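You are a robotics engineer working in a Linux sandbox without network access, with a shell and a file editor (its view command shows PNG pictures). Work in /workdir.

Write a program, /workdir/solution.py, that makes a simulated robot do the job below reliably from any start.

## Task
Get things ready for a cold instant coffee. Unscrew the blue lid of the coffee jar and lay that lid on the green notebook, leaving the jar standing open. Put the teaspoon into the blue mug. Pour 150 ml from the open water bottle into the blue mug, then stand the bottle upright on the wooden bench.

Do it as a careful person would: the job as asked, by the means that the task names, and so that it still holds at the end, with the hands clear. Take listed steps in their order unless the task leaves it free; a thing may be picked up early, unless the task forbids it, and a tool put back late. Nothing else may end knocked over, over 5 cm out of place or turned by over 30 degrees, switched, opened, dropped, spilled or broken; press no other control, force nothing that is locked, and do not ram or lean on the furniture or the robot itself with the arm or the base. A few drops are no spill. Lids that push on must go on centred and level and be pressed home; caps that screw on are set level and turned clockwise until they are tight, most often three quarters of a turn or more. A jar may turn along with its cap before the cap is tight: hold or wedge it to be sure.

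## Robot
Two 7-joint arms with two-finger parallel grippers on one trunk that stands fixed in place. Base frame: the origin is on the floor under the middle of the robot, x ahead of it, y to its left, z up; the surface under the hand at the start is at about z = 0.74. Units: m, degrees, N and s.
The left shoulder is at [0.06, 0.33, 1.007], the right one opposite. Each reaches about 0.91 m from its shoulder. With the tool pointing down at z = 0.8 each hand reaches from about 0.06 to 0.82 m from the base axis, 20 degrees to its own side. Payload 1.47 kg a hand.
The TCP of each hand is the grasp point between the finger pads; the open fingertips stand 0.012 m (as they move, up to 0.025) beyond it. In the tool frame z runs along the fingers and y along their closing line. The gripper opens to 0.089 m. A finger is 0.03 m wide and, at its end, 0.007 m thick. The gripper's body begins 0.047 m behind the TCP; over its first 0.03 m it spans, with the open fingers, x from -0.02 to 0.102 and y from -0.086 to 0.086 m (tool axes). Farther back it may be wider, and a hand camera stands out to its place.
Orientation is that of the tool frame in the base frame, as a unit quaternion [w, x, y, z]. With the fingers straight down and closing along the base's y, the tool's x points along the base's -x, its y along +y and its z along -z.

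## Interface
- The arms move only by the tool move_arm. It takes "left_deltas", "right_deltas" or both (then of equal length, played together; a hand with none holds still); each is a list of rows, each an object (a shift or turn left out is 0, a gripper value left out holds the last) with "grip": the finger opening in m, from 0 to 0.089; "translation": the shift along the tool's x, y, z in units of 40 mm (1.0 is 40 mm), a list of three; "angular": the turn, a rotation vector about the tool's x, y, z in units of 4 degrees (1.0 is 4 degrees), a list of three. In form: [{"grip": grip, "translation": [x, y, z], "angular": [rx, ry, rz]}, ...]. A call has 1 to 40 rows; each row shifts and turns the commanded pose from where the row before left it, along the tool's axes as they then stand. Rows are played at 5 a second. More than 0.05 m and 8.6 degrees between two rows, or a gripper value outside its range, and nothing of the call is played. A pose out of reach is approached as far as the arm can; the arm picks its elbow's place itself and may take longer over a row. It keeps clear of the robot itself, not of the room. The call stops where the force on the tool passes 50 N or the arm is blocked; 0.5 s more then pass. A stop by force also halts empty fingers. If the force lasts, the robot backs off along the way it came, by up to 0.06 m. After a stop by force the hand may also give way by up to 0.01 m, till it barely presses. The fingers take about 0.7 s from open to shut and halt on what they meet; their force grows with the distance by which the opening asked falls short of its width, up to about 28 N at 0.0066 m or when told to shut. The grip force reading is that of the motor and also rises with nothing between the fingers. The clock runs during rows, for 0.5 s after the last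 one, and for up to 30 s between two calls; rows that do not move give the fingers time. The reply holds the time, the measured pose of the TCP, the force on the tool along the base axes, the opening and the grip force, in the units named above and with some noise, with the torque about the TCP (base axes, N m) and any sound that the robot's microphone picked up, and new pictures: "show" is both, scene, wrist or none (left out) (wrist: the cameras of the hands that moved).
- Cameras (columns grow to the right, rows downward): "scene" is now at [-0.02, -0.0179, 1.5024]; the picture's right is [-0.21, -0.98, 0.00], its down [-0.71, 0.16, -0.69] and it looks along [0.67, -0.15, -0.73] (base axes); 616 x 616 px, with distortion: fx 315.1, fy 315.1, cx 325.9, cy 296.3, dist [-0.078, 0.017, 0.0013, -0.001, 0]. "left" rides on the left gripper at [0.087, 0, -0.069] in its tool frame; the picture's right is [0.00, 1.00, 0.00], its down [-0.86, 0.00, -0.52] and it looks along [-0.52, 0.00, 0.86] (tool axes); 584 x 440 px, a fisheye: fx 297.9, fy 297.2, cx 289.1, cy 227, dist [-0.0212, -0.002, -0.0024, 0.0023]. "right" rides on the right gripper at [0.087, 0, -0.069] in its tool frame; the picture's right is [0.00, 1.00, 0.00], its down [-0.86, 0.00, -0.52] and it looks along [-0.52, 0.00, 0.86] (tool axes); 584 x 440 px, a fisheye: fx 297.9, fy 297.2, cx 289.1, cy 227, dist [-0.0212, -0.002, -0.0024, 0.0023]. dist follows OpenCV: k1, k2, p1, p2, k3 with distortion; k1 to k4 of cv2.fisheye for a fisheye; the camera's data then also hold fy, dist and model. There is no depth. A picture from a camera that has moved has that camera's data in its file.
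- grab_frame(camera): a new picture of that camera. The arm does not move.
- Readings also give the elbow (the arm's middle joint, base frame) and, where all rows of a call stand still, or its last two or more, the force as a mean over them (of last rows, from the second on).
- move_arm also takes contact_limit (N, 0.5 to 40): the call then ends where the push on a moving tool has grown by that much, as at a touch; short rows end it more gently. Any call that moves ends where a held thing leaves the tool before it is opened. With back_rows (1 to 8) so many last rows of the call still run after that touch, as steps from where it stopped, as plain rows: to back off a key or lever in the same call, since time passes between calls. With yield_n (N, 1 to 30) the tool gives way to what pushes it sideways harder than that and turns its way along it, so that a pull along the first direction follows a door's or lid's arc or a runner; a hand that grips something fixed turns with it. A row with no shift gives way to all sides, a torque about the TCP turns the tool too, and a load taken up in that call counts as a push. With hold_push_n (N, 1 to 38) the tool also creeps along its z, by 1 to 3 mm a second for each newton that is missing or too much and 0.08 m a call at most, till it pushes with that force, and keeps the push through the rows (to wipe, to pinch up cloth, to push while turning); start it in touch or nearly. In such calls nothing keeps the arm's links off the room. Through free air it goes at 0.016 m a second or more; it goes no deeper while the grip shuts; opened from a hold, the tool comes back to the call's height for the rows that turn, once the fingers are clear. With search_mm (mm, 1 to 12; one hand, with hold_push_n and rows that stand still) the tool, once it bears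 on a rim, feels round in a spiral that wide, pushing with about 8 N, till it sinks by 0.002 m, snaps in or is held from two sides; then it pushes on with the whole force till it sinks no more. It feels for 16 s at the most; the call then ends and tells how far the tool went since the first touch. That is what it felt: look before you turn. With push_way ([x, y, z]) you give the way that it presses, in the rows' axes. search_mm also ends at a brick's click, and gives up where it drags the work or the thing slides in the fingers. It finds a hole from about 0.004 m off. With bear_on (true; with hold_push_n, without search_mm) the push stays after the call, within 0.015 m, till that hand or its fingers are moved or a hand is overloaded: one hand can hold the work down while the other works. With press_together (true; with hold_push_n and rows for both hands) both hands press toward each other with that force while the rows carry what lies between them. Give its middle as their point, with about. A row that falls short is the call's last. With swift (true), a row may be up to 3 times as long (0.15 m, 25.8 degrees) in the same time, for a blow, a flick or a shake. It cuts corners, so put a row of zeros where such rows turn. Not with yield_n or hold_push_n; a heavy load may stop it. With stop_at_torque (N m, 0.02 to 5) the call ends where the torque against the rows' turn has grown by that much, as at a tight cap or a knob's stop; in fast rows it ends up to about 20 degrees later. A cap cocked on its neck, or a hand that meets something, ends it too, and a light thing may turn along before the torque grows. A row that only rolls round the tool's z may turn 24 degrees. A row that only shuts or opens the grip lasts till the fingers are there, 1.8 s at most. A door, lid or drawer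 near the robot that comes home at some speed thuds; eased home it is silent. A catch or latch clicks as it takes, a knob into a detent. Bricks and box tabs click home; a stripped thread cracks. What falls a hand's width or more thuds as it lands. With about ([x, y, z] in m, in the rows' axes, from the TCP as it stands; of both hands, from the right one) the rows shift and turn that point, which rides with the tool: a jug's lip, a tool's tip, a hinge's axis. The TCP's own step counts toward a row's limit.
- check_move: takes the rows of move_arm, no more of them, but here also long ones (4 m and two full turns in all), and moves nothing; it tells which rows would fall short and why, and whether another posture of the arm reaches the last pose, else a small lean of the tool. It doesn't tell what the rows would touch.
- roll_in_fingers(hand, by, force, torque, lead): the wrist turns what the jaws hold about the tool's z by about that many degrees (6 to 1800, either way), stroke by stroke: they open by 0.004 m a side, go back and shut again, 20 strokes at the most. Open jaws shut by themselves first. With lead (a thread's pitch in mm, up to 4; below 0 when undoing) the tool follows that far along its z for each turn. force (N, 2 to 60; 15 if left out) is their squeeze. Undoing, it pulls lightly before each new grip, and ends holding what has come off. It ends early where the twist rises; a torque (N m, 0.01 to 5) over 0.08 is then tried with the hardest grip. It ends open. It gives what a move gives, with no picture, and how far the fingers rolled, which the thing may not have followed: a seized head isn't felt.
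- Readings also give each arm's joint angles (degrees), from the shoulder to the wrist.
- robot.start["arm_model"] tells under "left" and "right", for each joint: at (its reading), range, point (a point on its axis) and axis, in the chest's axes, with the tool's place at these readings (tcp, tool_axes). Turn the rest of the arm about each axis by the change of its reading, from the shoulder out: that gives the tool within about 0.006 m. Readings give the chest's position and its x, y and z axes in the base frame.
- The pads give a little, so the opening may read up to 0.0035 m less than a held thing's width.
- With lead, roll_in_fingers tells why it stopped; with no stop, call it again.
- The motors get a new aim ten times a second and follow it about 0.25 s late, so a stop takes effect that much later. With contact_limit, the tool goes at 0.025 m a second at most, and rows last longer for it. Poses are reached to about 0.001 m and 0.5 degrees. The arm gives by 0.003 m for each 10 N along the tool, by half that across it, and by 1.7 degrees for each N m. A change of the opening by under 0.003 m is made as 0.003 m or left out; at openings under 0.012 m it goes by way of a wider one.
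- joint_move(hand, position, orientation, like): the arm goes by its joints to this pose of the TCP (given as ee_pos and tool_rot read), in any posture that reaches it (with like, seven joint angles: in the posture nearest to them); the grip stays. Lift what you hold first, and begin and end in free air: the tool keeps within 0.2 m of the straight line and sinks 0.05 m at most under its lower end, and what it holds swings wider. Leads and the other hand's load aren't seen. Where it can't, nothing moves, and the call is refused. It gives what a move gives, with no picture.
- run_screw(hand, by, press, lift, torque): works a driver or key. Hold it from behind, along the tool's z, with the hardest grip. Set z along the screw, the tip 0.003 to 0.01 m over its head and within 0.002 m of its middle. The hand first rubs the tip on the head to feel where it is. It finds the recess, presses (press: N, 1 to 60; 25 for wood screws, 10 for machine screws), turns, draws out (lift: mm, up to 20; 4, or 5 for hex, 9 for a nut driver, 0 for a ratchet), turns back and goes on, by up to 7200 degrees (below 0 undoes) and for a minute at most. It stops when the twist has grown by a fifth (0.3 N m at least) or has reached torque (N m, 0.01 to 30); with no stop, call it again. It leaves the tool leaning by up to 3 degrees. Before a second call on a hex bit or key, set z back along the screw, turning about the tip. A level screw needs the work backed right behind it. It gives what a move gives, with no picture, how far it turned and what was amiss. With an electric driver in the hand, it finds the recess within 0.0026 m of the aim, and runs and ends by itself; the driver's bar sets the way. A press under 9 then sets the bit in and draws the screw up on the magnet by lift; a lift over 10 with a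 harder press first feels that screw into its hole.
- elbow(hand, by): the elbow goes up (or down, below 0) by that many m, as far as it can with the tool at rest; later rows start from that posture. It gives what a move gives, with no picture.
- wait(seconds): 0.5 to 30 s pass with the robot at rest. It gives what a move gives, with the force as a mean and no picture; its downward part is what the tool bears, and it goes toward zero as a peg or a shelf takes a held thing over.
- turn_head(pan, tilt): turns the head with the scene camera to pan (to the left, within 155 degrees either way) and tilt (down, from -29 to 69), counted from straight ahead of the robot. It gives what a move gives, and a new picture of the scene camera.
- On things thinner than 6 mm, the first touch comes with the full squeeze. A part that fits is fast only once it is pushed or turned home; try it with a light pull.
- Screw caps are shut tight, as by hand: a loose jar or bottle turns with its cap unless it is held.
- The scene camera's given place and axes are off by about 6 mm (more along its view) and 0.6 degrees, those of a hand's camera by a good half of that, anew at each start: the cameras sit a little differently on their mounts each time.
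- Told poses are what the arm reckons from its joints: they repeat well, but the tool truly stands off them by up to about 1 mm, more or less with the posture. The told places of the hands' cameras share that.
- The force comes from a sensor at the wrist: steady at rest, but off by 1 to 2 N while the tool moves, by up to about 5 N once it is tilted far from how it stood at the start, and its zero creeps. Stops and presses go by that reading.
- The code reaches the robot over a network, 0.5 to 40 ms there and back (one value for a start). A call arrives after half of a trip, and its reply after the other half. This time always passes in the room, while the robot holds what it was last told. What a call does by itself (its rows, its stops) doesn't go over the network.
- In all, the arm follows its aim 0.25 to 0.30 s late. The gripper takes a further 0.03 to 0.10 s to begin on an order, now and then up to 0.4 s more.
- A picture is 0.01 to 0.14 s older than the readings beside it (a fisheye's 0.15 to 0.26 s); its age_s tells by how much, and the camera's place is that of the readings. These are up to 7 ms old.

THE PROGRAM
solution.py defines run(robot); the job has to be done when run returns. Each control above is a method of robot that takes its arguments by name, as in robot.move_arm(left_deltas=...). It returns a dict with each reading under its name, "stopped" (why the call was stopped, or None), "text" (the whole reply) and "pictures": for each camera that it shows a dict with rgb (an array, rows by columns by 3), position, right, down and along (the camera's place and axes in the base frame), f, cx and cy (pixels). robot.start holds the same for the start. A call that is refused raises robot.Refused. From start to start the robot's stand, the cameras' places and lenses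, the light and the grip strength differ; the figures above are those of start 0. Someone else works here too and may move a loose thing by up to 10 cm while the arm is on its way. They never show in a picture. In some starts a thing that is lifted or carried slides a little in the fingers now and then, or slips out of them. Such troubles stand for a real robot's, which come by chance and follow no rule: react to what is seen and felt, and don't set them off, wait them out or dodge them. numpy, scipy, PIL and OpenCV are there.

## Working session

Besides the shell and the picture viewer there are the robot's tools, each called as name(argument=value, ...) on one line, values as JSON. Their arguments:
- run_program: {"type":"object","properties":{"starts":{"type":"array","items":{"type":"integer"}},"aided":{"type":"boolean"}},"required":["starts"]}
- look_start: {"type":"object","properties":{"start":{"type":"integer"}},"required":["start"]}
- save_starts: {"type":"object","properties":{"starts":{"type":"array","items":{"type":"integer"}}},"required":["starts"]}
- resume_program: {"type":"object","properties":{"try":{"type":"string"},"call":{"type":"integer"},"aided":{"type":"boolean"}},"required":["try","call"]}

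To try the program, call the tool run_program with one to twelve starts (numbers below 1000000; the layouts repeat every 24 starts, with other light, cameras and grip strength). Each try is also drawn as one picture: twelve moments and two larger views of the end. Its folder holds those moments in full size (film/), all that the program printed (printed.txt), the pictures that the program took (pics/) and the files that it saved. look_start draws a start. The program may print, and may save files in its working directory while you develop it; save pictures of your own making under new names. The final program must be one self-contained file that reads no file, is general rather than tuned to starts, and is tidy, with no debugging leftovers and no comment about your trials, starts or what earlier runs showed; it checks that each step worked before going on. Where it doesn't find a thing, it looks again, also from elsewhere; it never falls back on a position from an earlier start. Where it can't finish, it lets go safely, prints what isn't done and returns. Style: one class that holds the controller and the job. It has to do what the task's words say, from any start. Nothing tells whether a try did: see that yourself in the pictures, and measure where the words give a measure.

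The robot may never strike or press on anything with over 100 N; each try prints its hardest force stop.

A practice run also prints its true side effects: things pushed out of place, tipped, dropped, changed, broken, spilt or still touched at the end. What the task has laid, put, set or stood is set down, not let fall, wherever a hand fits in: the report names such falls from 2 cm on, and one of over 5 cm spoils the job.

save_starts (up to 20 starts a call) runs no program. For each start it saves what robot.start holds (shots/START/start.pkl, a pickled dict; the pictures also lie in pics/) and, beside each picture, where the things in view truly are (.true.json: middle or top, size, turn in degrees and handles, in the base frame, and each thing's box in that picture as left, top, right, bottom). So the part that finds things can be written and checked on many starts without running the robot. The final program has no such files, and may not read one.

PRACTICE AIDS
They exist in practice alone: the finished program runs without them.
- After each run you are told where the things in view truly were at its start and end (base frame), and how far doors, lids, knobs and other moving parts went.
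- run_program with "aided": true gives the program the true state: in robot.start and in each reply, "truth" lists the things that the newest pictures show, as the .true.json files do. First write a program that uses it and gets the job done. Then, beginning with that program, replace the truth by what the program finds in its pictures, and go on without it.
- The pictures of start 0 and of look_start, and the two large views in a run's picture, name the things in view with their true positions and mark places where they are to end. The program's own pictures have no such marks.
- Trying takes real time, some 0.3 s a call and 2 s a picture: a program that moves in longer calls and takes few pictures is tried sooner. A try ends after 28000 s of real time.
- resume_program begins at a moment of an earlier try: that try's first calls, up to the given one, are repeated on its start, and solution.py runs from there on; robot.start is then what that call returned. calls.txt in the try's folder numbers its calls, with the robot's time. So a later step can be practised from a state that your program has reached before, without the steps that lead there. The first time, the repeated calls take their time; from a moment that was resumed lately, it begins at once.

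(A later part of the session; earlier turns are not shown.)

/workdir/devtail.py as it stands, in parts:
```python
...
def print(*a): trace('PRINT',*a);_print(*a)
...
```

View /workdir/runs/036_start7217/film.png

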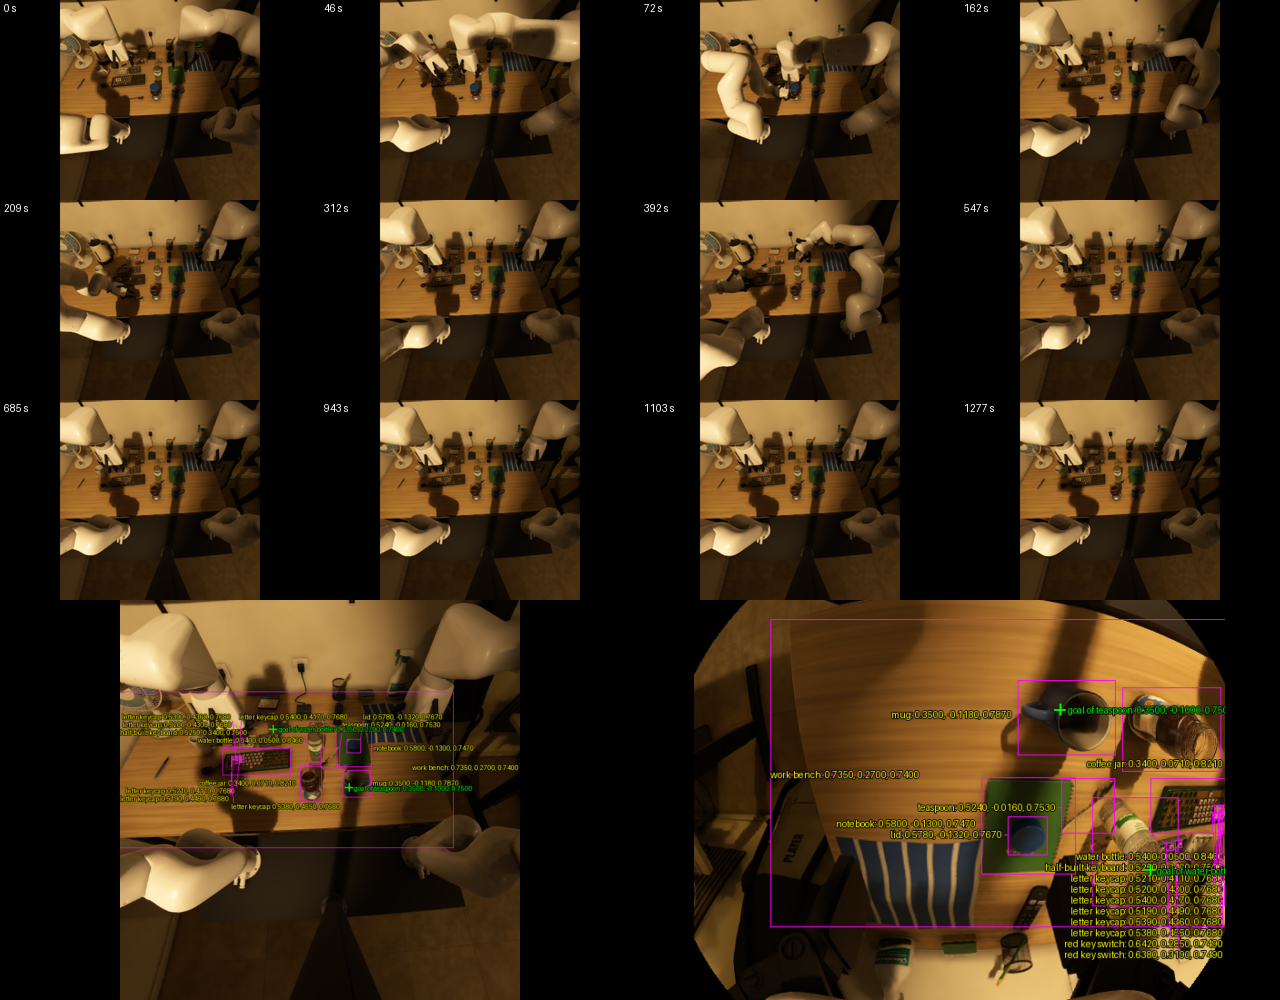

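View /workdir/runs/036_start28816/film.png

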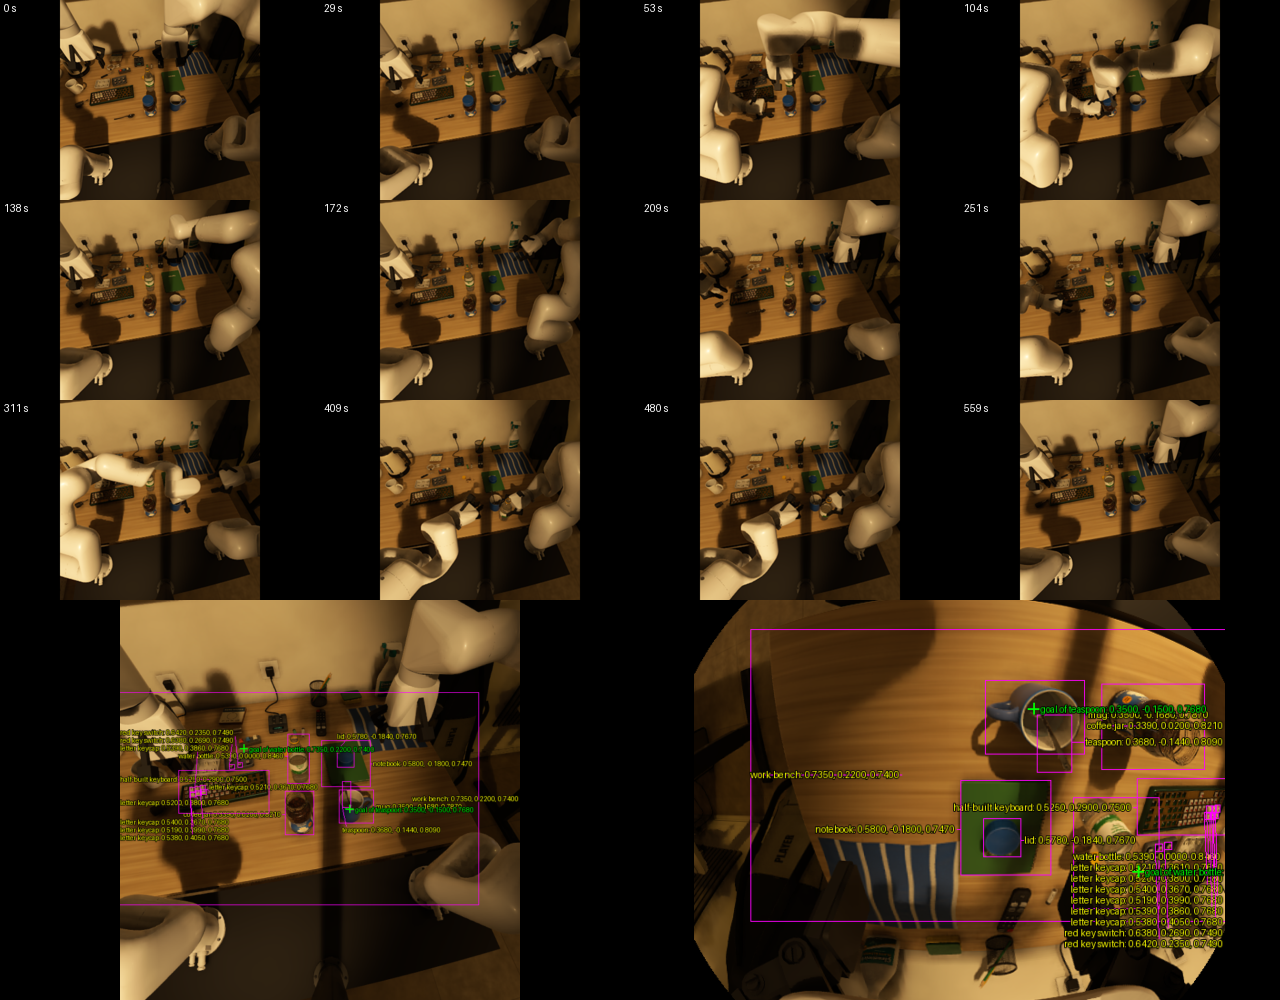

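```bash
cd /workdir; sed -n 77,150p runs/036_start7217/calls.txt | tr '\n' ';'; echo; echo; sed -n 70,220p runs/036_start28816/calls.txt | tr '\n' ';'; echo; cat devtail.py mk.sh x0.py sm.sh
```

```text
77 194.6 s move_arm;78 194.6 s check_move;79 196.4 s move_arm;80 201.9 s move_arm;81 202.9 s move_arm;82 205.4 s move_arm;83 206.4 s move_arm;84 208.8 s move_arm;85 209.8 s move_arm;86 212.1 s move_arm;87 213.1 s move_arm;88 215.4 s move_arm;89 216.2 s move_arm;90 217.4 s move_arm;91 218.2 s move_arm;92 218.3 s check_move;93 219.1 s move_arm;94 225.1 s move_arm;95 225.1 s check_move;96 229.5 s move_arm;97 229.6 s check_move;98 247.9 s move_arm;99 249.1 s move_arm;100 253.7 s move_arm;101 253.8 s check_move;102 258.3 s move_arm;103 258.4 s check_move;104 260.2 s move_arm;105 261.2 s move_arm;106 261.3 s check_move;107 264.3 s move_arm;108 264.3 s check_move;109 267.1 s move_arm;110 268.1 s move_arm;111 268.2 s check_move;112 273.0 s move_arm;113 273.9 s elbow;114 274.0 s check_move;115 278.8 s move_arm;116 279.7 s elbow;117 283.2 s check_move;118 286.0 s move_arm;119 291.6 s move_arm;120 292.6 s move_arm;121 293.0 s check_move;122 293.0 s check_move;123 293.1 s check_move;124 293.1 s check_move;125 296.0 s move_arm;126 299.3 s move_arm;127 303.3 s move_arm;128 304.3 s move_arm;129 304.9 s check_move;130 310.0 s move_arm;131 312.2 s move_arm;132 313.1 s elbow;133 313.5 s check_move;134 316.6 s move_arm;135 316.7 s check_move;136 319.9 s move_arm;137 320.9 s move_arm;138 320.9 s check_move;139 323.5 s move_arm;140 323.6 s check_move;141 326.2 s move_arm;142 327.2 s move_arm;143 327.3 s check_move;144 327.3 s check_move;145 327.4 s check_move;146 327.4 s check_move;147 327.5 s check_move;148 329.1 s move_arm;149 329.1 s check_move;150 329.2 s check_move;

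70 175.4 s check_move;71 179.5 s move_arm;72 180.4 s elbow;73 181.3 s move_arm;74 182.6 s move_arm;75 182.6 s check_move;76 184.5 s move_arm;77 189.8 s move_arm;78 190.8 s move_arm;79 193.1 s move_arm;80 194.1 s move_arm;81 196.4 s move_arm;82 197.3 s move_arm;83 201.3 s move_arm;84 201.3 s check_move;85 209.2 s move_arm;86 210.0 s move_arm;87 210.0 s check_move;88 213.6 s move_arm;89 214.5 s move_arm;90 214.6 s check_move;91 216.9 s move_arm;92 216.9 s check_move;93 219.3 s move_arm;94 220.2 s move_arm;95 220.3 s check_move;96 225.0 s move_arm;97 225.9 s elbow;98 225.9 s check_move;99 230.6 s move_arm;100 231.5 s elbow;101 232.7 s check_move;102 233.4 s move_arm;103 234.3 s elbow;104 234.3 s check_move;105 235.0 s move_arm;106 235.9 s elbow;107 236.8 s move_arm;108 237.6 s move_arm;109 237.7 s check_move;110 239.6 s move_arm;111 244.8 s move_arm;112 245.7 s move_arm;113 248.1 s move_arm;114 249.0 s move_arm;115 251.3 s move_arm;116 252.3 s move_arm;117 254.6 s move_arm;118 255.6 s move_arm;119 257.9 s move_arm;120 258.6 s move_arm;121 259.8 s move_arm;122 260.5 s move_arm;123 260.6 s check_move;124 261.3 s move_arm;125 266.7 s move_arm;126 266.8 s check_move;127 271.1 s move_arm;128 271.2 s check_move;129 295.2 s move_arm;130 296.1 s move_arm;131 297.7 s move_arm;132 298.7 s move_arm;133 300.3 s move_arm;134 301.2 s move_arm;135 302.8 s move_arm;136 303.8 s move_arm;137 306.2 s move_arm;138 310.9 s move_arm;139 311.8 s move_arm;140 316.4 s move_arm;141 316.4 s check_move;142 324.1 s move_arm;143 326.5 s move_arm;144 328.2 s elbow;145 328.2 s check_move;146 329.0 s move_arm;147 333.6 s joint_move;148 334.5 s move_arm;149 334.6 s check_move;150 335.3 s move_arm;151 336.2 s move_arm;152 336.3 s check_move;153 337.0 s move_arm;154 337.9 s elbow;155 337.9 s check_move;156 342.2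 s move_arm;157 343.1 s elbow;158 344.0 s move_arm;159 344.1 s check_move;160 347.8 s move_arm;161 348.8 s move_arm;162 348.8 s check_move;163 350.7 s move_arm;164 359.5 s move_arm;165 360.4 s move_arm;166 362.2 s move_arm;167 363.1 s move_arm;168 364.8 s move_arm;169 365.7 s move_arm;170 367.5 s move_arm;171 368.4 s move_arm;172 370.1 s move_arm;173 371.1 s move_arm;174 372.3 s move_arm;175 373.8 s move_arm;176 374.8 s move_arm;177 375.5 s move_arm;178 375.6 s check_move;179 379.3 s move_arm;180 381.9 s move_arm;181 382.9 s move_arm;182 383.1 s check_move;183 408.9 s move_arm;184 409.8 s move_arm;185 410.6 s move_arm;186 411.3 s move_arm;187 412.3 s move_arm;188 413.2 s move_arm;189 417.0 s move_arm;190 417.9 s move_arm;191 418.9 s move_arm;192 422.7 s move_arm;193 423.6 s move_arm;194 424.6 s move_arm;195 425.4 s move_arm;196 428.1 s move_arm;197 430.8 s move_arm;198 436.4 s wait;199 438.9 s move_arm;200 439.8 s move_arm;201 440.8 s move_arm;202 444.0 s move_arm;203 447.1 s move_arm;204 452.6 s wait;205 455.6 s move_arm;206 456.5 s move_arm;207 457.5 s move_arm;208 460.8 s move_arm;209 463.6 s move_arm;210 469.1 s wait;211 472.2 s move_arm;212 473.1 s move_arm;213 479.9 s move_arm;214 479.9 s check_move;215 485.8 s move_arm;216 489.1 s move_arm;217 490.0 s elbow;218 490.0 s check_move;219 493.7 s move_arm;220 493.9 s check_move;


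# ---- development recorder
import pickle as _pk,copy as _cp,base64 as _b64,traceback as _tb
np.set_printoptions(precision=4,suppress=True,linewidth=170,legacy='1.25')
_T=[];_R=[None]
def trace(*a): _T.append('%d '%_R[0].n+' '.join(('%.3f'%x if isinstance(x,float) else str(x)) for x in a))
def _wrap(name,fmt):
    f=globals()[name]
    def g(*a,**k):
        r=f(*a,**k);trace(name,*fmt(a,r));return r
    globals()[name]=g
_wrap('locate',lambda a,r:(getattr(a[0],'__name__','lid')[:-5] or 'lid',len(a[1]),a[3],r[0],float(r[1]),np.round((r[0]-a[2][:len(r[0])])[:2]*1000)))
_wrap('water_line',lambda a,r:(r and '%.4f'%r,))
_wrap('bottle_grasp',lambda a,r:(r and '%.4f'%r,))
_wrap('stem_azimuth',lambda a,r:(float(r[0]),float(r[1])))
def _wrapm(name,fmt):
    f=getattr(ColdCoffee,name)
    def g(s,*a,**k):
        r=f(s,*a,**k);t=fmt(s,a,r)
        if t:trace(name,*t)
        return r
    setattr(ColdCoffee,name,g)
_wrapm('stays',lambda s,a,r:None if r else (a[0],'NO'))
_wrapm('lower',lambda s,a,r:(a[0],r,s.pose(a[0])[0]))
_wrapm('take',lambda s,a,r:(a[1],s.gap(a[0])))
_wrapm('make_room',lambda s,a,r:a)
_wrapm('unwind',lambda s,a,r:(a[0],s.state[a[0]+'_joint angles']))
_wrapm('check_spoon',lambda s,a,r:(r,))
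_wrapm('pour_share',lambda s,a,r:(float(s.steepest),float(s.poured),s.pour_azimuth))
_print=print
def print(*a): trace('PRINT',*a);_print(*a)
class _Rec:
    def __init__(s,r): s.r=r;s.start=r.start;s.Refused=r.Refused;s.log=[];s.n=0;s.c=None;s.keep('start',{},r.start)
    def keep(s,name,k,st):
        d={a:b for a,b in st.items() if a not in('pictures','arm_model')}
        d['pictures']={h:{a:b for a,b in p.items() if a!='rgb'} for h,p in st.get('pictures',{}).items()}
        d['call']=name;d['n']=s.n;d['opts']={a:(b if 'deltas' not in a else len(b)) for a,b in k.items()};s.log.append(d)
        if st.get('stopped'):trace('STOP',st['stopped'][:90])
        if st.get('heard'):trace('HEARD',st['heard'])
    def mem(s): s.log[-1]['mem']=_cp.deepcopy({a:b for a,b in vars(s.c).items() if a not in('robot','state','extra')})
    def __getattr__(s,name):
        def f(**k):
            s.mem();st=getattr(s.r,name)(**k);s.n+=1;s.keep(name,k,st);return st
        return f
    def save(s,**extra): open('trace.txt','w').write('\n'.join(_T)+'\n');s.mem();_pk.dump((s.log,extra),open('log.pkl','wb'))
def run(robot):
    r=_R[0]=_Rec(robot);c=Dev(r);r.c=c
    if 'RESUME' in globals(): vars(c).update(_pk.loads(_b64.b64decode(RESUME)))
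    try: c.go()
    except Exception: trace(_tb.format_exc());_print(_tb.format_exc()[-400:])
    finally: r.save(mount=c.mount,gains=c.gains,extra=getattr(c,'extra',None))
#!/bin/bash
# mk.sh X.py [run call]
cat src/*.py "$1" devtail.py > solution.py
if [ -n "$2" ]; then python3 - "$2" "$3" >> solution.py <<'P'
import sys,pickle,base64,glob
log,ex=pickle.load(open(glob.glob(f'/workdir/runs/{sys.argv[1]}*')[0]+'/log.pkl','rb'))
print('RESUME=%r'%base64.b64encode(pickle.dumps(log[int(sys.argv[2])]['mem'])))
P
fi
python3 -c "import solution"

class Dev(ColdCoffee):
    def go(s): s.run()
#!/bin/bash
# sm.sh NNN : summary of the traces
for d in runs/$1*; do echo "== $d"; python3 - $d <<'P'
import sys,re
L=open(sys.argv[1]+'/trace.txt').read().splitlines();out=[];low={}
for l in L:
    w=l.split()
    if len(w)<2:continue
    if w[1]=='locate':
        m=float(l.split(']')[1].split()[0]);low[w[2]]=min(low.get(w[2],1),m)
    elif w[1]=='pour_share':out.append('%.1f°=%.0f'%(float(w[2]),float(w[3]))+('' if w[4]=='20' else 'az'+w[4]))
    elif w[1]=='water_line':
        if w[2]=='None':out.append('?')
    elif w[1]=='lower':out.append('%s:z%s%s'%(w[0],l.split()[-1].rstrip(']') or l.split()[-2],'' if w[3]=='True' else ' NOTOUCH'))
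    elif w[1]=='stem_azimuth':out.append('stem%s/%s'%(w[2][:-4],w[3][:4]))
    elif w[1]=='bottle_grasp':
        g=w[2][:5]
        if g!=low.get('g'):out.append('g'+g);low['g']=g
    elif w[1]=='STOP':
        if 'changed by as much' not in l:out.append(l[:70])
    elif w[1]!='take':out.append(l.replace('PRINT ','').replace('Trying again: ','')[:70])
low.pop('g',0);print(' | '.join(out));print('  low:',*['%s %.2f'%k for k in low.items()])
P
done
```

```bash
cd /workdir; ./mk.sh x0.py; cat src/p_jar.py src/r_pour.py
```

```text
    # ------------------------------------------------------------ the jar

    def take_lid(self):
        self.take("right", "lid", [tube(LID_RADIUS + 0.002, np.array([-0.004, 0.01, 0.026]))])

    def unscrew_lid(self):
        """Holds the jar by its waist with the left hand and turns the lid off with the right one."""
        jar = self.places["jar"]
        self.places.pop("lid", None)
        self.enter("right", [[(at(jar, 1.06), aim(azimuth, 90))] for azimuth in (170, -170, 150)])
        self.play({"left": [{"grip": OPEN}], "right": [{"grip": 0.08}]})
        holds = [backed((at(jar, 0.812), aim(azimuth, 2)), 0.006) for azimuth in (-100, -110, -95, -120, -130, -140)]
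        path = self.enter("left", [[backed(hold, 0.11), hold] for hold in holds], {"jar"})
        self.approach("left", "jar", path, 0.028, HANDS)
        self.grasp("left", "jar", 0.077, path[0])
        try:
            jar = self.places["jar"] = self.places["lid"] = locate(lid_cues, self.look(*HANDS), jar, 0.01)[0]
            tool = aim(bearing(path[0][1][:, 2]) - 90, 90)
            self.move("right", (at(jar, 0.96), tool), step=0.01)
            self.move("right", (at(jar, JAR_TOP - 0.003), tool), contact_limit=6)
            self.grasp("right", "lid", 2 * LID_RADIUS, (at(jar, 1.0), tool))
            for _ in range(3):
                self.state = self.robot.roll_in_fingers(hand="right", by=-900, force=30, lead=-3, torque=2.0)
                if "come off" in self.state["text"]:
                    break
            else:
                self.grip("right", 0.08)
                self.move("right", (at(jar, 1.0), tool), contact_limit=8)
                raise RuntimeError("the lid does not come off", "lid")
            self.grasp("right", "lid", 2 * LID_RADIUS, (at(jar, 1.0), tool))
            self.take_lid()
            if self.move("right", raised(self.pose("right"), 0.96), contact_limit=8):
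                self.release("right", 0.015)
                raise RuntimeError("the lid still hangs on its thread", "jar")
        finally:
            self.grip("left", OPEN)
            self.move("left", path[0], contact_limit=8)
        self.park("left")

    def pick_lid(self):
        """Takes a lid that lies loose from above."""
        lid = self.places["lid"]
        self.grip("right", OPEN)
        path = self.enter("right", [[(at(lid, self.lid_top + up), aim(azimuth, 90)) for up in (0.12, 0.002)]
                                    for azimuth in (180, 150, -150, 120, -120, 90)], {"lid", "notebook", "bench"})
        self.approach("right", "lid", path, 0.04, ["right"])
        self.grasp("right", "lid", 2 * LID_RADIUS, path[0])
        self.take_lid()
        self.move("right", path[0], contact_limit=8)

    def lay_lid(self):
        """Takes the lid, off the jar or from where it lies, and lays it on the middle of the notebook."""
        self.lid_laid = False
        if "right" not in self.load:
            if self.lid_top >= JAR_TOP:
                self.unscrew_lid()
            else:
                self.pick_lid()
        notebook = self.places["notebook"]
        path = self.enter("right", [[(at(notebook, z), aim(azimuth, 90)) for z in (0.95, 0.815)]
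                                    for azimuth in (180, 150, -150, 120, 90)])
        self.approach("right", "notebook", path, 0.04, ["right"])
        self.lower("right", 0.055, 4)
        self.places["lid"], self.lid_top, self.lid_laid = notebook[:2], NOTEBOOK_TOP + LID_HEIGHT, True
        self.release("right", 0.017)

    def open_jar(self):
        """Sees to it that the jar's lid lies well within the notebook's cover."""
        if not self.lid_laid or np.linalg.norm(self.places["lid"] - self.places["notebook"][:2]) > 0.038:
            self.lay_lid()
        self.watch("right", self.places["notebook"])
        views = self.look("right")
        if not (self.stays("lid", views) and self.stays("notebook", views)):
            raise RuntimeError("the lid or the notebook is not where it was", "lid", "notebook")

    # ------------------------------------------------------------ the water

    def pick_bottle(self):
        """Takes the bottle from the side with the right hand and lifts it a little."""
        bottle = self.places["bottle"]
        if self.bottle_home is None:
            self.bottle_home = bottle
        self.watch("left", bottle, -20)
        self.grip("right", OPEN)
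        holds = [(at(bottle, BOTTLE_GRASP), aim(azimuth, 4)) for azimuth in (90, 105, 75, 120, 60, 45, 30)]
        path = self.enter("right", [[backed(hold, 0.11), hold] for hold in holds], {"bottle"})
        self.approach("right", "bottle", path, 0.028, HANDS)
        self.grasp("right", "bottle", 2 * BOTTLE_RADIUS, path[0])
        self.take("right", "bottle", bottle_parts(BOTTLE_GRASP), grasp=BOTTLE_GRASP, firm=True)
        self.move("right", shifted(path[1], BOTTLE_LIFT * UP), step=0.005)
        self.follow_slide()

    def follow_slide(self):
        """Looks how far the bottle has slid through the fingers and makes up for it."""
        load, view = self.load["right"], self.view("right", self.snapshot("right"), ())
        pose = self.pose("right")
        grasp = bottle_grasp(view, pose)
        if grasp is None or grasp > HIGHEST_GRASP:
            load.firm = False
            raise RuntimeError("the bottle does not sit well in the fingers")
        if abs(grasp - load.grasp) > 0.002:
            self.move("right", shifted(pose, (grasp - load.grasp) * pose[1] @ BOTTLE_HOLD[2]))
            load.grasp, load.parts, load.rest = grasp, bottle_parts(grasp), (at(load.rest[0], grasp), load.rest[1])

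    def tipped(self, azimuth, tilt):
        return pouring_pose(self.places["mug"], azimuth, tilt, self.load["right"].grasp)

    def bring_bottle(self):
        """Sets the left camera to look into the mug and carries the bottle to the mug's side."""
        mug = self.places["mug"]
        self.grip("left", 0.02)
        self.enter("left", [[lookout(at(mug, 0.825), azimuth, 53, 0.28)] for azimuth in (-55, -40, -70, -25)])
        self.confirm("mug", "left")
        paths = {azimuth: [self.tipped(azimuth, tilt) for tilt in range(0, LAST_TILT + 1, 5)]
                 for azimuth in (20, 30, 10, 40, 0, 50)}
        path = self.enter("right", list(paths.values()))
        self.pour_azimuth = next(azimuth for azimuth in paths if paths[azimuth] is path)

    def tip_to(self, tilt, angle=2.0):
        """Tips the bottle in rows of that angle."""
        tilts = np.linspace(self.tilt, tilt, int(abs(tilt - self.tilt) / angle) + 2)
        poses = [self.tipped(self.pour_azimuth, each) for each in tilts]
        if self.play({"right": rows_along(poses, 0.03, 6)}):
            self.move("right", poses[0], step=0.01, angle=3)
            raise RuntimeError("the bottle has met something", "mug")
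        self.tilt = tilt

    def mug_wall(self):
        views = self.look("left")
        if not self.stays("mug", views):
            raise RuntimeError("the mug is not where it was", "mug")
        return inner_wall(*views, self.places["mug"])

    def pour_share(self, before):
        """Pours a little less than is missing and reads the amount in the mug from its water line."""
        if self.steepest is None:
            tilt, usual, most = FIRST_TILT, 20, WANTED_ML
        else:
            more = (AIMED_ML - self.poured) / MOST_ML_PER_DEGREE
            tilt, usual, most = self.steepest + more, USUAL_ML_PER_DEGREE * more, MOST_ML_PER_DEGREE * more
        if tilt > LAST_TILT:
            raise RuntimeError("the bottle has run dry")
        self.follow_slide()
        self.tip_to(min(self.steepest or tilt, tilt - 3) - 1, 1.5)
        self.tip_to(tilt, 0.4)
        self.state = self.robot.wait(seconds=5)
        self.tip_to(RESTING_TILT)
        low, high = (MUG_FLOOR + (self.poured + ml) / MUG_ML_PER_M for ml in (-15, most + 30))
        self.steepest, self.poured = tilt, self.poured + usual
        line = water_line(before, self.mug_wall(), low, high)
        if line is not None:
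            self.poured = (line - MUG_FLOOR) * MUG_ML_PER_M

    def pour_water(self):
        if "right" in self.load and not self.load["right"].firm:
            self.put_back("right")
        if "right" not in self.load:
            self.pick_bottle()
        self.bring_bottle()
        try:
            for tilt in (0, RESTING_TILT / 2, RESTING_TILT):
                self.follow_slide()
                self.tip_to(tilt)
                before = self.mug_wall()
            while self.poured < ENOUGH_ML:
                self.pour_share(before)
        finally:
            if "right" in self.load:
                self.tip_to(0)
            self.tilt = 0

    def put_back(self, hand):
        """Sets what a hand holds down where it was taken from, or next to that if the place is not free."""
        load = self.load[hand]
        shifts = [np.zeros(3)] + [by * heading(azimuth) for by in (0.03, 0.06) for azimuth in range(0, 360, 60)]
        paths = [[(load.rest[0] + shift + up * UP, turn("z", swing) @ load.rest[1]) for up in (BOTTLE_LIFT, 0)]
                 for shift in shifts for swing in (0, 20, -20)]
        path = self.enter(hand, paths, {"bench", "jar"} if load.name == "lid" else {"bench"})
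        self.lower(hand, 0.045, 4)
        self.places[load.name] = np.append(path[0][0][:2], load.place[2:])
        self.release(hand, 0.026)

    def stand_bottle(self):
        if "right" in self.load:
            self.load["right"].rest = at(self.bottle_home, self.load["right"].grasp), BOTTLE_HOLD
            self.watch("left", self.bottle_home, -20)
            self.put_back("right")
            self.confirm("bottle", *HANDS)
```

run_program(starts=[28816])

```text
start 28816: the program ran to its end; ended at 510 s after 210 calls; force stops 0; side effects: none; picture: runs/037_start28816/film.png
truly, at the start (base frame, m): coffee jar middle [0.34, 0.02, 0.821], turned -90.0 degrees; teaspoon middle [0.33, 0.2, 0.747], turned -90.0 degrees; mug middle [0.35, -0.168, 0.787], turned -90.0 degrees; water bottle middle [0.54, 0.0, 0.846], turned -90.0 degrees; work bench top [0.735, 0.22, 0.74], turned -90.0 degrees; lid middle [0.34, 0.02, 0.893], turned -90.0 degrees; letter keycap middle [0.521, 0.361, 0.768], turned -90.0 degrees; half-built keyboard middle [0.525, 0.29, 0.75], turned -87.0 degrees; letter keycap middle [0.52, 0.38, 0.768], turned -90.0 degrees; letter keycap middle [0.54, 0.367, 0.768], turned -90.0 degrees; letter keycap middle [0.519, 0.399, 0.768], turned -90.0 degrees; letter keycap middle [0.539, 0.386, 0.768], turned -90.0 degrees; notebook middle [0.58, -0.18, 0.747], turned -90.0 degrees; letter keycap middle [0.538, 0.405, 0.768], turned -90.0 degrees
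truly, at the end (base frame, m): coffee jar middle [0.339, 0.021, 0.821], turned -86.0 degrees; teaspoon middle [0.367, -0.145, 0.808], turned -160.0 degrees; mug middle [0.35, -0.168, 0.787], turned -90.0 degrees; water bottle middle [0.541, -0.001, 0.846], turned -81.0 degrees; work bench top [0.735, 0.22, 0.74], turned -90.0 degrees; letter keycap middle [0.521, 0.361, 0.768], turned -90.0 degrees; letter keycap middle [0.52, 0.38, 0.768], turned -90.0 degrees; half-built keyboard middle [0.525, 0.29, 0.75], turned -87.0 degrees; letter keycap middle [0.54, 0.367, 0.768], turned -90.0 degrees; letter keycap middle [0.519, 0.399, 0.768], turned -90.0 degrees; letter keycap middle [0.539, 0.386, 0.768], turned -90.0 degrees; lid middle [0.578, -0.185, 0.767], turned -78.0 degrees; letter keycap middle [0.538, 0.405, 0.768], turned -90.0 degrees; notebook middle [0.58, -0.18, 0.747], turned -90.0 degrees; red key switch middle [0.638, 0.269, 0.749], turned -118.0 degrees; red key switch middle [0.642, 0.235, 0.749], turned -96.0 degrees
truly, parts that move: ctrl key socket slides from 0 (shut) to 0 (open) mm: -0 at the start, -0 to -0 on the way, -0 at the end; fn key socket slides from 0 (shut) to 0 (open) mm: -0 at the start, -0 to -0 on the way, -0 at the end; left key socket slides from 0 (shut) to 0 (open) mm: -0 at the start, -0 to -0 on the way, -0 at the end; alt key socket slides from 0 (shut) to 0 (open) mm: -0 at the start, -0 to -0 on the way, -0 at the end; down key socket slides from 0 (shut) to 0 (open) mm: -0 at the start, -0 to -0 on the way, -0 at the end; slash key socket slides from 0 (shut) to 0 (open) mm: -0 at the start, -0 to -0 on the way, -0 at the end; shift key socket slides from 0 (shut) to 0 (open) mm: -0 at the start, -0 to -0 on the way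, -0 at the end; right key socket slides from 0 (shut) to 0 (open) mm: -0 at the start, -0 to -0 on the way, -0 at the end
Done; the mug holds about 148 ml.
```

View /workdir/runs/036_start28816/film/06_209s.png

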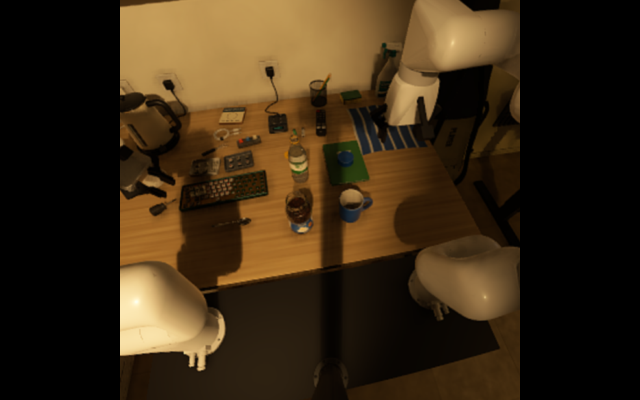

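```bash
cd /workdir; paste -d'|' <(sed -n 1,72p runs/036_start28816/calls.txt) <(sed -n 1,72p runs/037_start28816/calls.txt) | awk -F'|' '{split($1,a," ");split($2,b," "); printf "%s %s %.1f | %s %.1f\n", a[1],a[4],a[2]-pa,b[4],b[2]-pb; pa=a[2];pb=b[2]}' | awk '{d=$3-$6; if (d>0.25||d<-0.25||$2!=$5) print}'; echo ---; paste -d'|' <(tail -n 100 runs/036_start28816/calls.txt) <(tail -n 100 runs/037_start28816/calls.txt) | awk -F'|' '{split($1,a," ");split($2,b," "); printf "%s %s %.1f | %s %.1f\n", a[1],a[4],a[2]-pa,b[4],b[2]-pb; pa=a[2];pb=b[2]}' | awk '{d=$3-$6; if (d>0.25||d<-0.25||$2!=$5) print}' | head -60; ls runs/036_start28816/pics | grep png | tr '\n' ' '
```

```text
7 check_move 12.6 | check_move 10.7
40 roll_in_fingers 30.5 | roll_in_fingers 30.8
42 move_arm 2.4 | move_arm 2.7
60 move_arm 6.7 | move_arm 6.4
---
143 move_arm 326.5 | move_arm 269.1
144 elbow 1.7 | check_move 0.1
145 check_move 0.0 | move_arm 0.7
147 joint_move 4.6 | check_move 0.0
149 check_move 0.1 | elbow 0.9
150 move_arm 0.7 | check_move 0.0
151 move_arm 0.9 | move_arm 4.3
152 check_move 0.1 | elbow 0.9
154 elbow 0.9 | check_move 0.1
155 check_move 0.0 | move_arm 3.6
156 move_arm 4.3 | move_arm 0.9
157 elbow 0.9 | check_move 0.0
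158 move_arm 0.9 | move_arm 2.0
159 check_move 0.1 | move_arm 8.9
160 move_arm 3.7 | move_arm 0.9
161 move_arm 1.0 | move_arm 1.7
162 check_move 0.0 | move_arm 1.0
164 move_arm 8.8 | move_arm 0.9
165 move_arm 0.9 | move_arm 1.7
166 move_arm 1.8 | move_arm 1.0
167 move_arm 0.9 | move_arm 1.7
168 move_arm 1.7 | move_arm 0.9
169 move_arm 0.9 | move_arm 1.2
172 move_arm 1.7 | move_arm 0.8
173 move_arm 1.0 | check_move 0.0
174 move_arm 1.2 | move_arm 3.8
175 move_arm 1.5 | move_arm 2.7
177 move_arm 0.7 | check_move 0.3
178 check_move 0.1 | move_arm 25.7
179 move_arm 3.7 | move_arm 0.9
180 move_arm 2.6 | move_arm 0.8
181 move_arm 1.0 | move_arm 0.7
182 check_move 0.2 | move_arm 0.9
183 move_arm 25.8 | move_arm 1.0
184 move_arm 0.9 | move_arm 3.8
186 move_arm 0.7 | move_arm 1.0
187 move_arm 1.0 | move_arm 3.8
189 move_arm 3.8 | move_arm 0.9
190 move_arm 0.9 | move_arm 2.8
191 move_arm 1.0 | move_arm 2.7
192 move_arm 3.8 | wait 5.5
193 move_arm 0.9 | move_arm 2.6
196 move_arm 2.7 | move_arm 3.2
197 move_arm 2.7 | move_arm 3.1
199 move_arm 2.5 | move_arm 3.0
203 move_arm 3.1 | move_arm 2.8
221 move_arm 25.3 | move_arm 24.9
222 move_arm 4.4 | move_arm 4.8
223 move_arm 1.2 | move_arm 0.9
000_left.png 000_right.png 000_scene.png 002_left.png 002_right.png 005_left.png 005_right.png 007_left.png 007_right.png 023_left.png 023_right.png 032_left.png 032_right.png 034_left.png 034_right.png 037_left.png 037_right.png 039_left.png 039_right.png 042_left.png 042_right.png 044_left.png 044_right.png 064_right.png 066_right.png 068_right.png 071_right.png 073_right.png 082_right.png 089_left.png 089_right.png 095_left.png 098_left.png 100_left.png 108_left.png 108_right.png 113_left.png 113_right.png 127_left.png 127_right.png 133_left.png 135_left.png 138_left.png 140_left.png 154_left.png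 154_right.png 156_left.png 156_right.png 158_left.png 158_right.png 160_left.png 160_right.png 174_right.png 177_right.png 184_left.png 184_right.png 192_left.png 192_right.png 194_left.png 194_right.png 196_left.png 196_right.png 199_left.png 199_right.png 201_left.png 201_right.png 204_right.png 209_left.png 213_right.png 216_left.png 217_right.png 219_left.png 220_right.png 222_left.png 223_right.png 230_left.png 231_right.png 237_left.png 238_right.png 243_left.png 258_left.png 258_right.png 266_left.png 266_right.png 270_right.png 
```

```bash
cd /workdir; f(){ awk '{printf "%s:%s%.1f ", $1, substr($4,1,1), $2-p; p=$2}' $1; }; f runs/036_start28816/calls.txt | tr ' ' '\n' | sed -n '74,160p' | tr '\n' ' '; echo; echo; f runs/037_start28816/calls.txt | tr ' ' '\n' | sed -n '74,130p' | tr '\n' ' '; echo; echo;  f runs/036_start28816/calls.txt | tr ' ' '\n' | sed -n '210,260p' | tr '\n' ' '; echo; echo; f runs/037_start28816/calls.txt | tr ' ' '\n' | sed -n '178,230p' | tr '\n' ' '; echo; cat > solution.py <<'E'
def run(robot):
    print(robot.start["text"])
E
```

```text
74:m1.3 75:c0.0 76:m1.9 77:m5.3 78:m1.0 79:m2.3 80:m1.0 81:m2.3 82:m0.9 83:m4.0 84:c0.0 85:m7.9 86:m0.8 87:c0.0 88:m3.6 89:m0.9 90:c0.1 91:m2.3 92:c0.0 93:m2.4 94:m0.9 95:c0.1 96:m4.7 97:e0.9 98:c0.0 99:m4.7 100:e0.9 101:c1.2 102:m0.7 103:e0.9 104:c0.0 105:m0.7 106:e0.9 107:m0.9 108:m0.8 109:c0.1 110:m1.9 111:m5.2 112:m0.9 113:m2.4 114:m0.9 115:m2.3 116:m1.0 117:m2.3 118:m1.0 119:m2.3 120:m0.7 121:m1.2 122:m0.7 123:c0.1 124:m0.7 125:m5.4 126:c0.1 127:m4.3 128:c0.1 129:m24.0 130:m0.9 131:m1.6 132:m1.0 133:m1.6 134:m0.9 135:m1.6 136:m1.0 137:m2.4 138:m4.7 139:m0.9 140:m4.6 141:c0.0 142:m7.7 143:m2.4 144:e1.7 145:c0.0 146:m0.8 147:j4.6 148:m0.9 149:c0.1 150:m0.7 151:m0.9 152:c0.1 153:m0.7 154:e0.9 155:c0.0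 156:m4.3 157:e0.9 158:m0.9 159:c0.1 160:m3.7 

74:m1.3 75:c0.0 76:m1.9 77:m5.3 78:m1.0 79:m2.3 80:m0.9 81:m2.3 82:m0.9 83:m2.3 84:m0.9 85:m2.4 86:m0.7 87:m1.1 88:m0.8 89:c0.0 90:m0.8 91:m5.9 92:c0.0 93:m4.4 94:c0.0 95:m22.7 96:m0.9 97:m1.6 98:m1.0 99:m1.6 100:m0.9 101:m1.6 102:m1.0 103:m2.2 104:m4.5 105:m0.9 106:m4.5 107:c0.1 108:m6.5 109:m2.5 110:e0.9 111:m0.9 112:c0.1 113:m0.7 114:m1.0 115:c0.0 116:m0.7 117:e0.9 118:c0.0 119:m4.3 120:e0.9 121:m0.9 122:c0.1 123:m3.6 124:m0.9 125:c0.0 126:m2.0 127:m8.9 128:m0.9 129:m1.7 130:m1.0 

210:w5.5 211:m3.1 212:m0.9 213:m6.8 214:c0.0 215:m5.9 216:m3.3 217:e0.9 218:c0.0 219:m3.7 220:c0.2 221:m25.3 222:m4.4 223:m1.2 224:m4.5 225:m0.9 226:c0.1 227:m3.6 228:e0.8 229:c0.1 230:m8.2 231:m2.1 232:e0.9 233:m0.9 234:c0.1 235:m4.3 236:m0.9 237:c0.3 238:m0.8 239:e0.8 240:c0.0 241:m4.2 242:e0.8 

178:w5.6 179:m3.1 180:m0.9 181:m6.8 182:c0.1 183:m5.8 184:m3.4 185:e0.8 186:c0.0 187:m3.7 188:c0.2 189:m24.9 190:m4.8 191:m0.9 192:m4.6 193:m0.9 194:c0.1 195:m3.7 196:e0.9 197:c0.0 198:m8.2 199:m2.1 200:e0.9 201:m0.9 202:c0.1 203:m4.2 204:m0.9 205:c0.3 206:m0.8 207:e0.8 208:c0.0 209:m4.2 210:e0.8 
```

resume_program(try="036_start28816", call=142)

```text
start 28816: the program ran to its end; ended at 324 s after 0 calls; force stops 1, the hardest at 50 N; side effects: none; picture: runs/038_start28816/film.png
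truly, at the start (base frame, m): coffee jar middle [0.34, 0.02, 0.821], turned -90.0 degrees; teaspoon middle [0.33, 0.2, 0.747], turned -90.0 degrees; mug middle [0.35, -0.168, 0.787], turned -90.0 degrees; water bottle middle [0.54, 0.0, 0.846], turned -90.0 degrees; work bench top [0.735, 0.22, 0.74], turned -90.0 degrees; lid middle [0.34, 0.02, 0.893], turned -90.0 degrees; letter keycap middle [0.521, 0.361, 0.768], turned -90.0 degrees; half-built keyboard middle [0.525, 0.29, 0.75], turned -87.0 degrees; letter keycap middle [0.52, 0.38, 0.768], turned -90.0 degrees; letter keycap middle [0.54, 0.367, 0.768], turned -90.0 degrees; letter keycap middle [0.519, 0.399, 0.768], turned -90.0 degrees; letter keycap middle [0.539, 0.386, 0.768], turned -90.0 degrees; notebook middle [0.58, -0.18, 0.747], turned -90.0 degrees; letter keycap middle [0.538, 0.405, 0.768], turned -90.0 degrees
truly, at the end (base frame, m): coffee jar middle [0.339, 0.02, 0.821], turned -85.0 degrees; teaspoon middle [0.368, -0.144, 0.809], turned -161.0 degrees; mug middle [0.35, -0.168, 0.787], turned -90.0 degrees; water bottle middle [0.54, 0.0, 0.846], turned -90.0 degrees; work bench top [0.735, 0.22, 0.74], turned -90.0 degrees; lid middle [0.578, -0.184, 0.767], turned -78.0 degrees; notebook middle [0.58, -0.18, 0.747], turned -90.0 degrees; lid middle [0.66, 0.04, 0.746], turned -90.0 degrees; half-built keyboard middle [0.525, 0.29, 0.75], turned -87.0 degrees; red key switch middle [0.648, 0.203, 0.749], turned -85.0 degrees
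truly, parts that move: spray bottle trigger turns from 0 (shut) to 20 (open) degrees: -0 at the start, -0 to -0 on the way, -0 at the end
time: 324.1
left_ee_pos: [0.3388, 0.0069, 0.992]
left_tool_rot: [0.113, -0.104, 0.988, 0.021]
left_ft_force: [0.1, -0.2, -0.1]
left_ft_torque: [0.04, 0.03, 0.0]
left_finger_gap: 0.0187
left_grip_force: 0.0
left_joint angles: [-51.3, 30.8, 118.1, 125.1, -41.9, 74.6, -84.5]
left_elbow: [0.1771, 0.402, 1.2709]
right_ee_pos: [0.3172, -0.3316, 0.9969]
right_tool_rot: [-0.321, 0.663, 0.556, 0.384]
right_ft_force: [-0.5, 0.0, -0.1]
right_ft_torque: [0.08, -0.03, -0.06]
right_finger_gap: 0.0811
right_grip_force: 0.0
right_joint angles: [-2.5, -34.4, -38.0, 151.8, 34.5, 84.2, -122.9]
right_elbow: [-0.0719, -0.357, 1.2719]
left joints allow a turn about the tool's z of: [100.0, -280.0]
chest position: [-0.0001, -0.0, 1.0069]
chest axes: [[1.0, 0.0, 0.0], [0.0, 1.0, 0.0], [0.0, 0.0, 1.0]]
head pan, tilt: [-10.9, 57.1]
stops so far: 1, the hardest at 50 N
```

resume_program(try="036_start28816", call=85)

```text
start 28816: the program ran to its end; ended at 209 s after 0 calls; force stops 1, the hardest at 50 N; side effects: none; picture: runs/039_start28816/film.png
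truly, at the start (base frame, m): coffee jar middle [0.34, 0.02, 0.821], turned -90.0 degrees; teaspoon middle [0.33, 0.2, 0.747], turned -90.0 degrees; mug middle [0.35, -0.168, 0.787], turned -90.0 degrees; water bottle middle [0.54, 0.0, 0.846], turned -90.0 degrees; work bench top [0.735, 0.22, 0.74], turned -90.0 degrees; lid middle [0.34, 0.02, 0.893], turned -90.0 degrees; letter keycap middle [0.521, 0.361, 0.768], turned -90.0 degrees; half-built keyboard middle [0.525, 0.29, 0.75], turned -87.0 degrees; letter keycap middle [0.52, 0.38, 0.768], turned -90.0 degrees; letter keycap middle [0.54, 0.367, 0.768], turned -90.0 degrees; letter keycap middle [0.519, 0.399, 0.768], turned -90.0 degrees; letter keycap middle [0.539, 0.386, 0.768], turned -90.0 degrees; notebook middle [0.58, -0.18, 0.747], turned -90.0 degrees; letter keycap middle [0.538, 0.405, 0.768], turned -90.0 degrees
truly, at the end (base frame, m): coffee jar middle [0.339, 0.02, 0.821], turned -85.0 degrees; teaspoon middle [0.383, 0.26, 0.747], turned -93.0 degrees; mug middle [0.35, -0.168, 0.787], turned -90.0 degrees; water bottle middle [0.54, 0.0, 0.846], turned -90.0 degrees; work bench top [0.735, 0.22, 0.74], turned -90.0 degrees; letter keycap middle [0.52, 0.38, 0.768], turned -90.0 degrees; letter keycap middle [0.521, 0.361, 0.768], turned -90.0 degrees; letter keycap middle [0.519, 0.399, 0.768], turned -90.0 degrees; letter keycap middle [0.54, 0.367, 0.768], turned -90.0 degrees; letter keycap middle [0.539, 0.386, 0.768], turned -90.0 degrees; letter keycap middle [0.538, 0.405, 0.768], turned -90.0 degrees; half-built keyboard middle [0.525, 0.29, 0.75], turned -87.0 degrees; stubby screwdriver middle [0.495, 0.51, 0.756], turned -55.0 degrees; letter keycap middle [0.634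, 0.343, 0.749], turned -78.0 degrees; letter keycap middle [0.636, 0.376, 0.749], turned -99.0 degrees; letter keycap middle [0.639, 0.412, 0.749], turned -73.0 degrees
truly, parts that move: spray bottle trigger turns from 0 (shut) to 20 (open) degrees: -0 at the start, -0 to -0 on the way, -0 at the end
time: 209.2
left_ee_pos: [0.3987, 0.3648, 0.9833]
left_tool_rot: [-0.405, -0.491, 0.723, -0.269]
left_ft_force: [-0.1, -0.4, -0.7]
left_ft_torque: [-0.12, 0.02, 0.07]
left_finger_gap: 0.0336
left_grip_force: 0.0
left_joint angles: [-2.2, 9.7, -29.7, 114.1, 35.1, 108.5, -150.2]
left_elbow: [0.1531, 0.36, 1.2879]
right_ee_pos: [0.3706, -0.2597, 1.0811]
right_tool_rot: [-0.003, 0.004, 1.0, 0.002]
right_ft_force: [0.3, 0.1, -0.2]
right_ft_torque: [-0.02, 0.04, 0.0]
right_finger_gap: 0.0811
right_grip_force: 0.0
right_joint angles: [3.4, -31.1, 6.7, 126.5, 3.7, 84.6, -170.8]
right_elbow: [-0.0469, -0.33, 1.2849]
left joints allow a turn about the tool's z of: [20.0, -360.0]
chest position: [0.0, -0.0, 1.0069]
chest axes: [[1.0, 0.0, -0.0001], [0.0, 1.0, 0.0], [0.0001, 0.0, 1.0]]
head pan, tilt: [-10.9, 57.1]
stops so far: 1, the hardest at 50 N
```

resume_program(try="036_start28816", call=40)

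```text
start 28816: the program ran to its end; ended at 104 s after 0 calls; force stops 0; side effects: coffee jar is still touched; coffee jar/cap is still touched; picture: runs/040_start28816/film.png
truly, at the start (base frame, m): coffee jar middle [0.34, 0.02, 0.821], turned -90.0 degrees; teaspoon middle [0.33, 0.2, 0.747], turned -90.0 degrees; mug middle [0.35, -0.168, 0.787], turned -90.0 degrees; water bottle middle [0.54, 0.0, 0.846], turned -90.0 degrees; work bench top [0.735, 0.22, 0.74], turned -90.0 degrees; lid middle [0.34, 0.02, 0.893], turned -90.0 degrees; letter keycap middle [0.521, 0.361, 0.768], turned -90.0 degrees; half-built keyboard middle [0.525, 0.29, 0.75], turned -87.0 degrees; letter keycap middle [0.52, 0.38, 0.768], turned -90.0 degrees; letter keycap middle [0.54, 0.367, 0.768], turned -90.0 degrees; letter keycap middle [0.519, 0.399, 0.768], turned -90.0 degrees; letter keycap middle [0.539, 0.386, 0.768], turned -90.0 degrees; notebook middle [0.58, -0.18, 0.747], turned -90.0 degrees; letter keycap middle [0.538, 0.405, 0.768], turned -90.0 degrees
truly, at the end (base frame, m): coffee jar middle [0.339, 0.02, 0.822], turned -85.0 degrees; teaspoon middle [0.33, 0.2, 0.747], turned -90.0 degrees; mug middle [0.35, -0.168, 0.787], turned -90.0 degrees; water bottle middle [0.54, 0.0, 0.846], turned -90.0 degrees; work bench top [0.735, 0.22, 0.74], turned -90.0 degrees; lid middle [0.339, 0.021, 0.903], turned -60.0 degrees; notebook middle [0.58, -0.18, 0.747], turned -90.0 degrees; lid middle [0.66, 0.04, 0.746], turned -90.0 degrees; half-built keyboard middle [0.525, 0.29, 0.75], turned -87.0 degrees; red key switch middle [0.648, 0.203, 0.749], turned -85.0 degrees; red key switch middle [0.642, 0.235, 0.749], turned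 -96.0 degrees; letter keycap middle [0.521, 0.361, 0.768], turned -90.0 degrees; brown key switch middle [0.68, 0.206, 0.749], turned -74.0 degrees; red key switch middle [0.638, 0.269, 0.749], turned -118.0 degrees; switch tray middle [0.66, 0.24, 0.749], turned -83.0 degrees; letter keycap middle [0.54, 0.367, 0.768], turned -90.0 degrees
time: 104.3
left_ee_pos: [0.3401, 0.025, 0.8109]
left_tool_rot: [-0.532, -0.464, 0.55, -0.447]
left_ft_force: [0.5, 0.4, -0.4]
left_ft_torque: [-0.07, 0.09, 0.16]
left_finger_gap: 0.0756
left_grip_force: 23.5
left_joint angles: [32.1, 34.5, -20.0, 140.8, 96.6, 98.5, -172.4]
left_elbow: [0.2451, 0.235, 1.2199]
right_ee_pos: [0.3389, 0.0209, 0.9125]
right_tool_rot: [0.004, -0.169, 0.986, 0.003]
right_ft_force: [-0.1, -0.2, -0.2]
right_ft_torque: [0.04, -0.01, -0.01]
right_finger_gap: 0.0648
right_grip_force: 27.6
right_joint angles: [34.4, -0.7, 17.1, 127.3, 0.2, 52.9, -148.2]
right_elbow: [0.0901, -0.291, 1.3009]
chest position: [-0.0001, -0.0, 1.0069]
chest axes: [[1.0, 0.0, 0.0], [0.0, 1.0, 0.0], [0.0, 0.0, 1.0]]
head pan, tilt: [-10.9, 57.1]
fingers rolled: -390.0
strokes: 3
stopped: it has come off its thread and is still held
```

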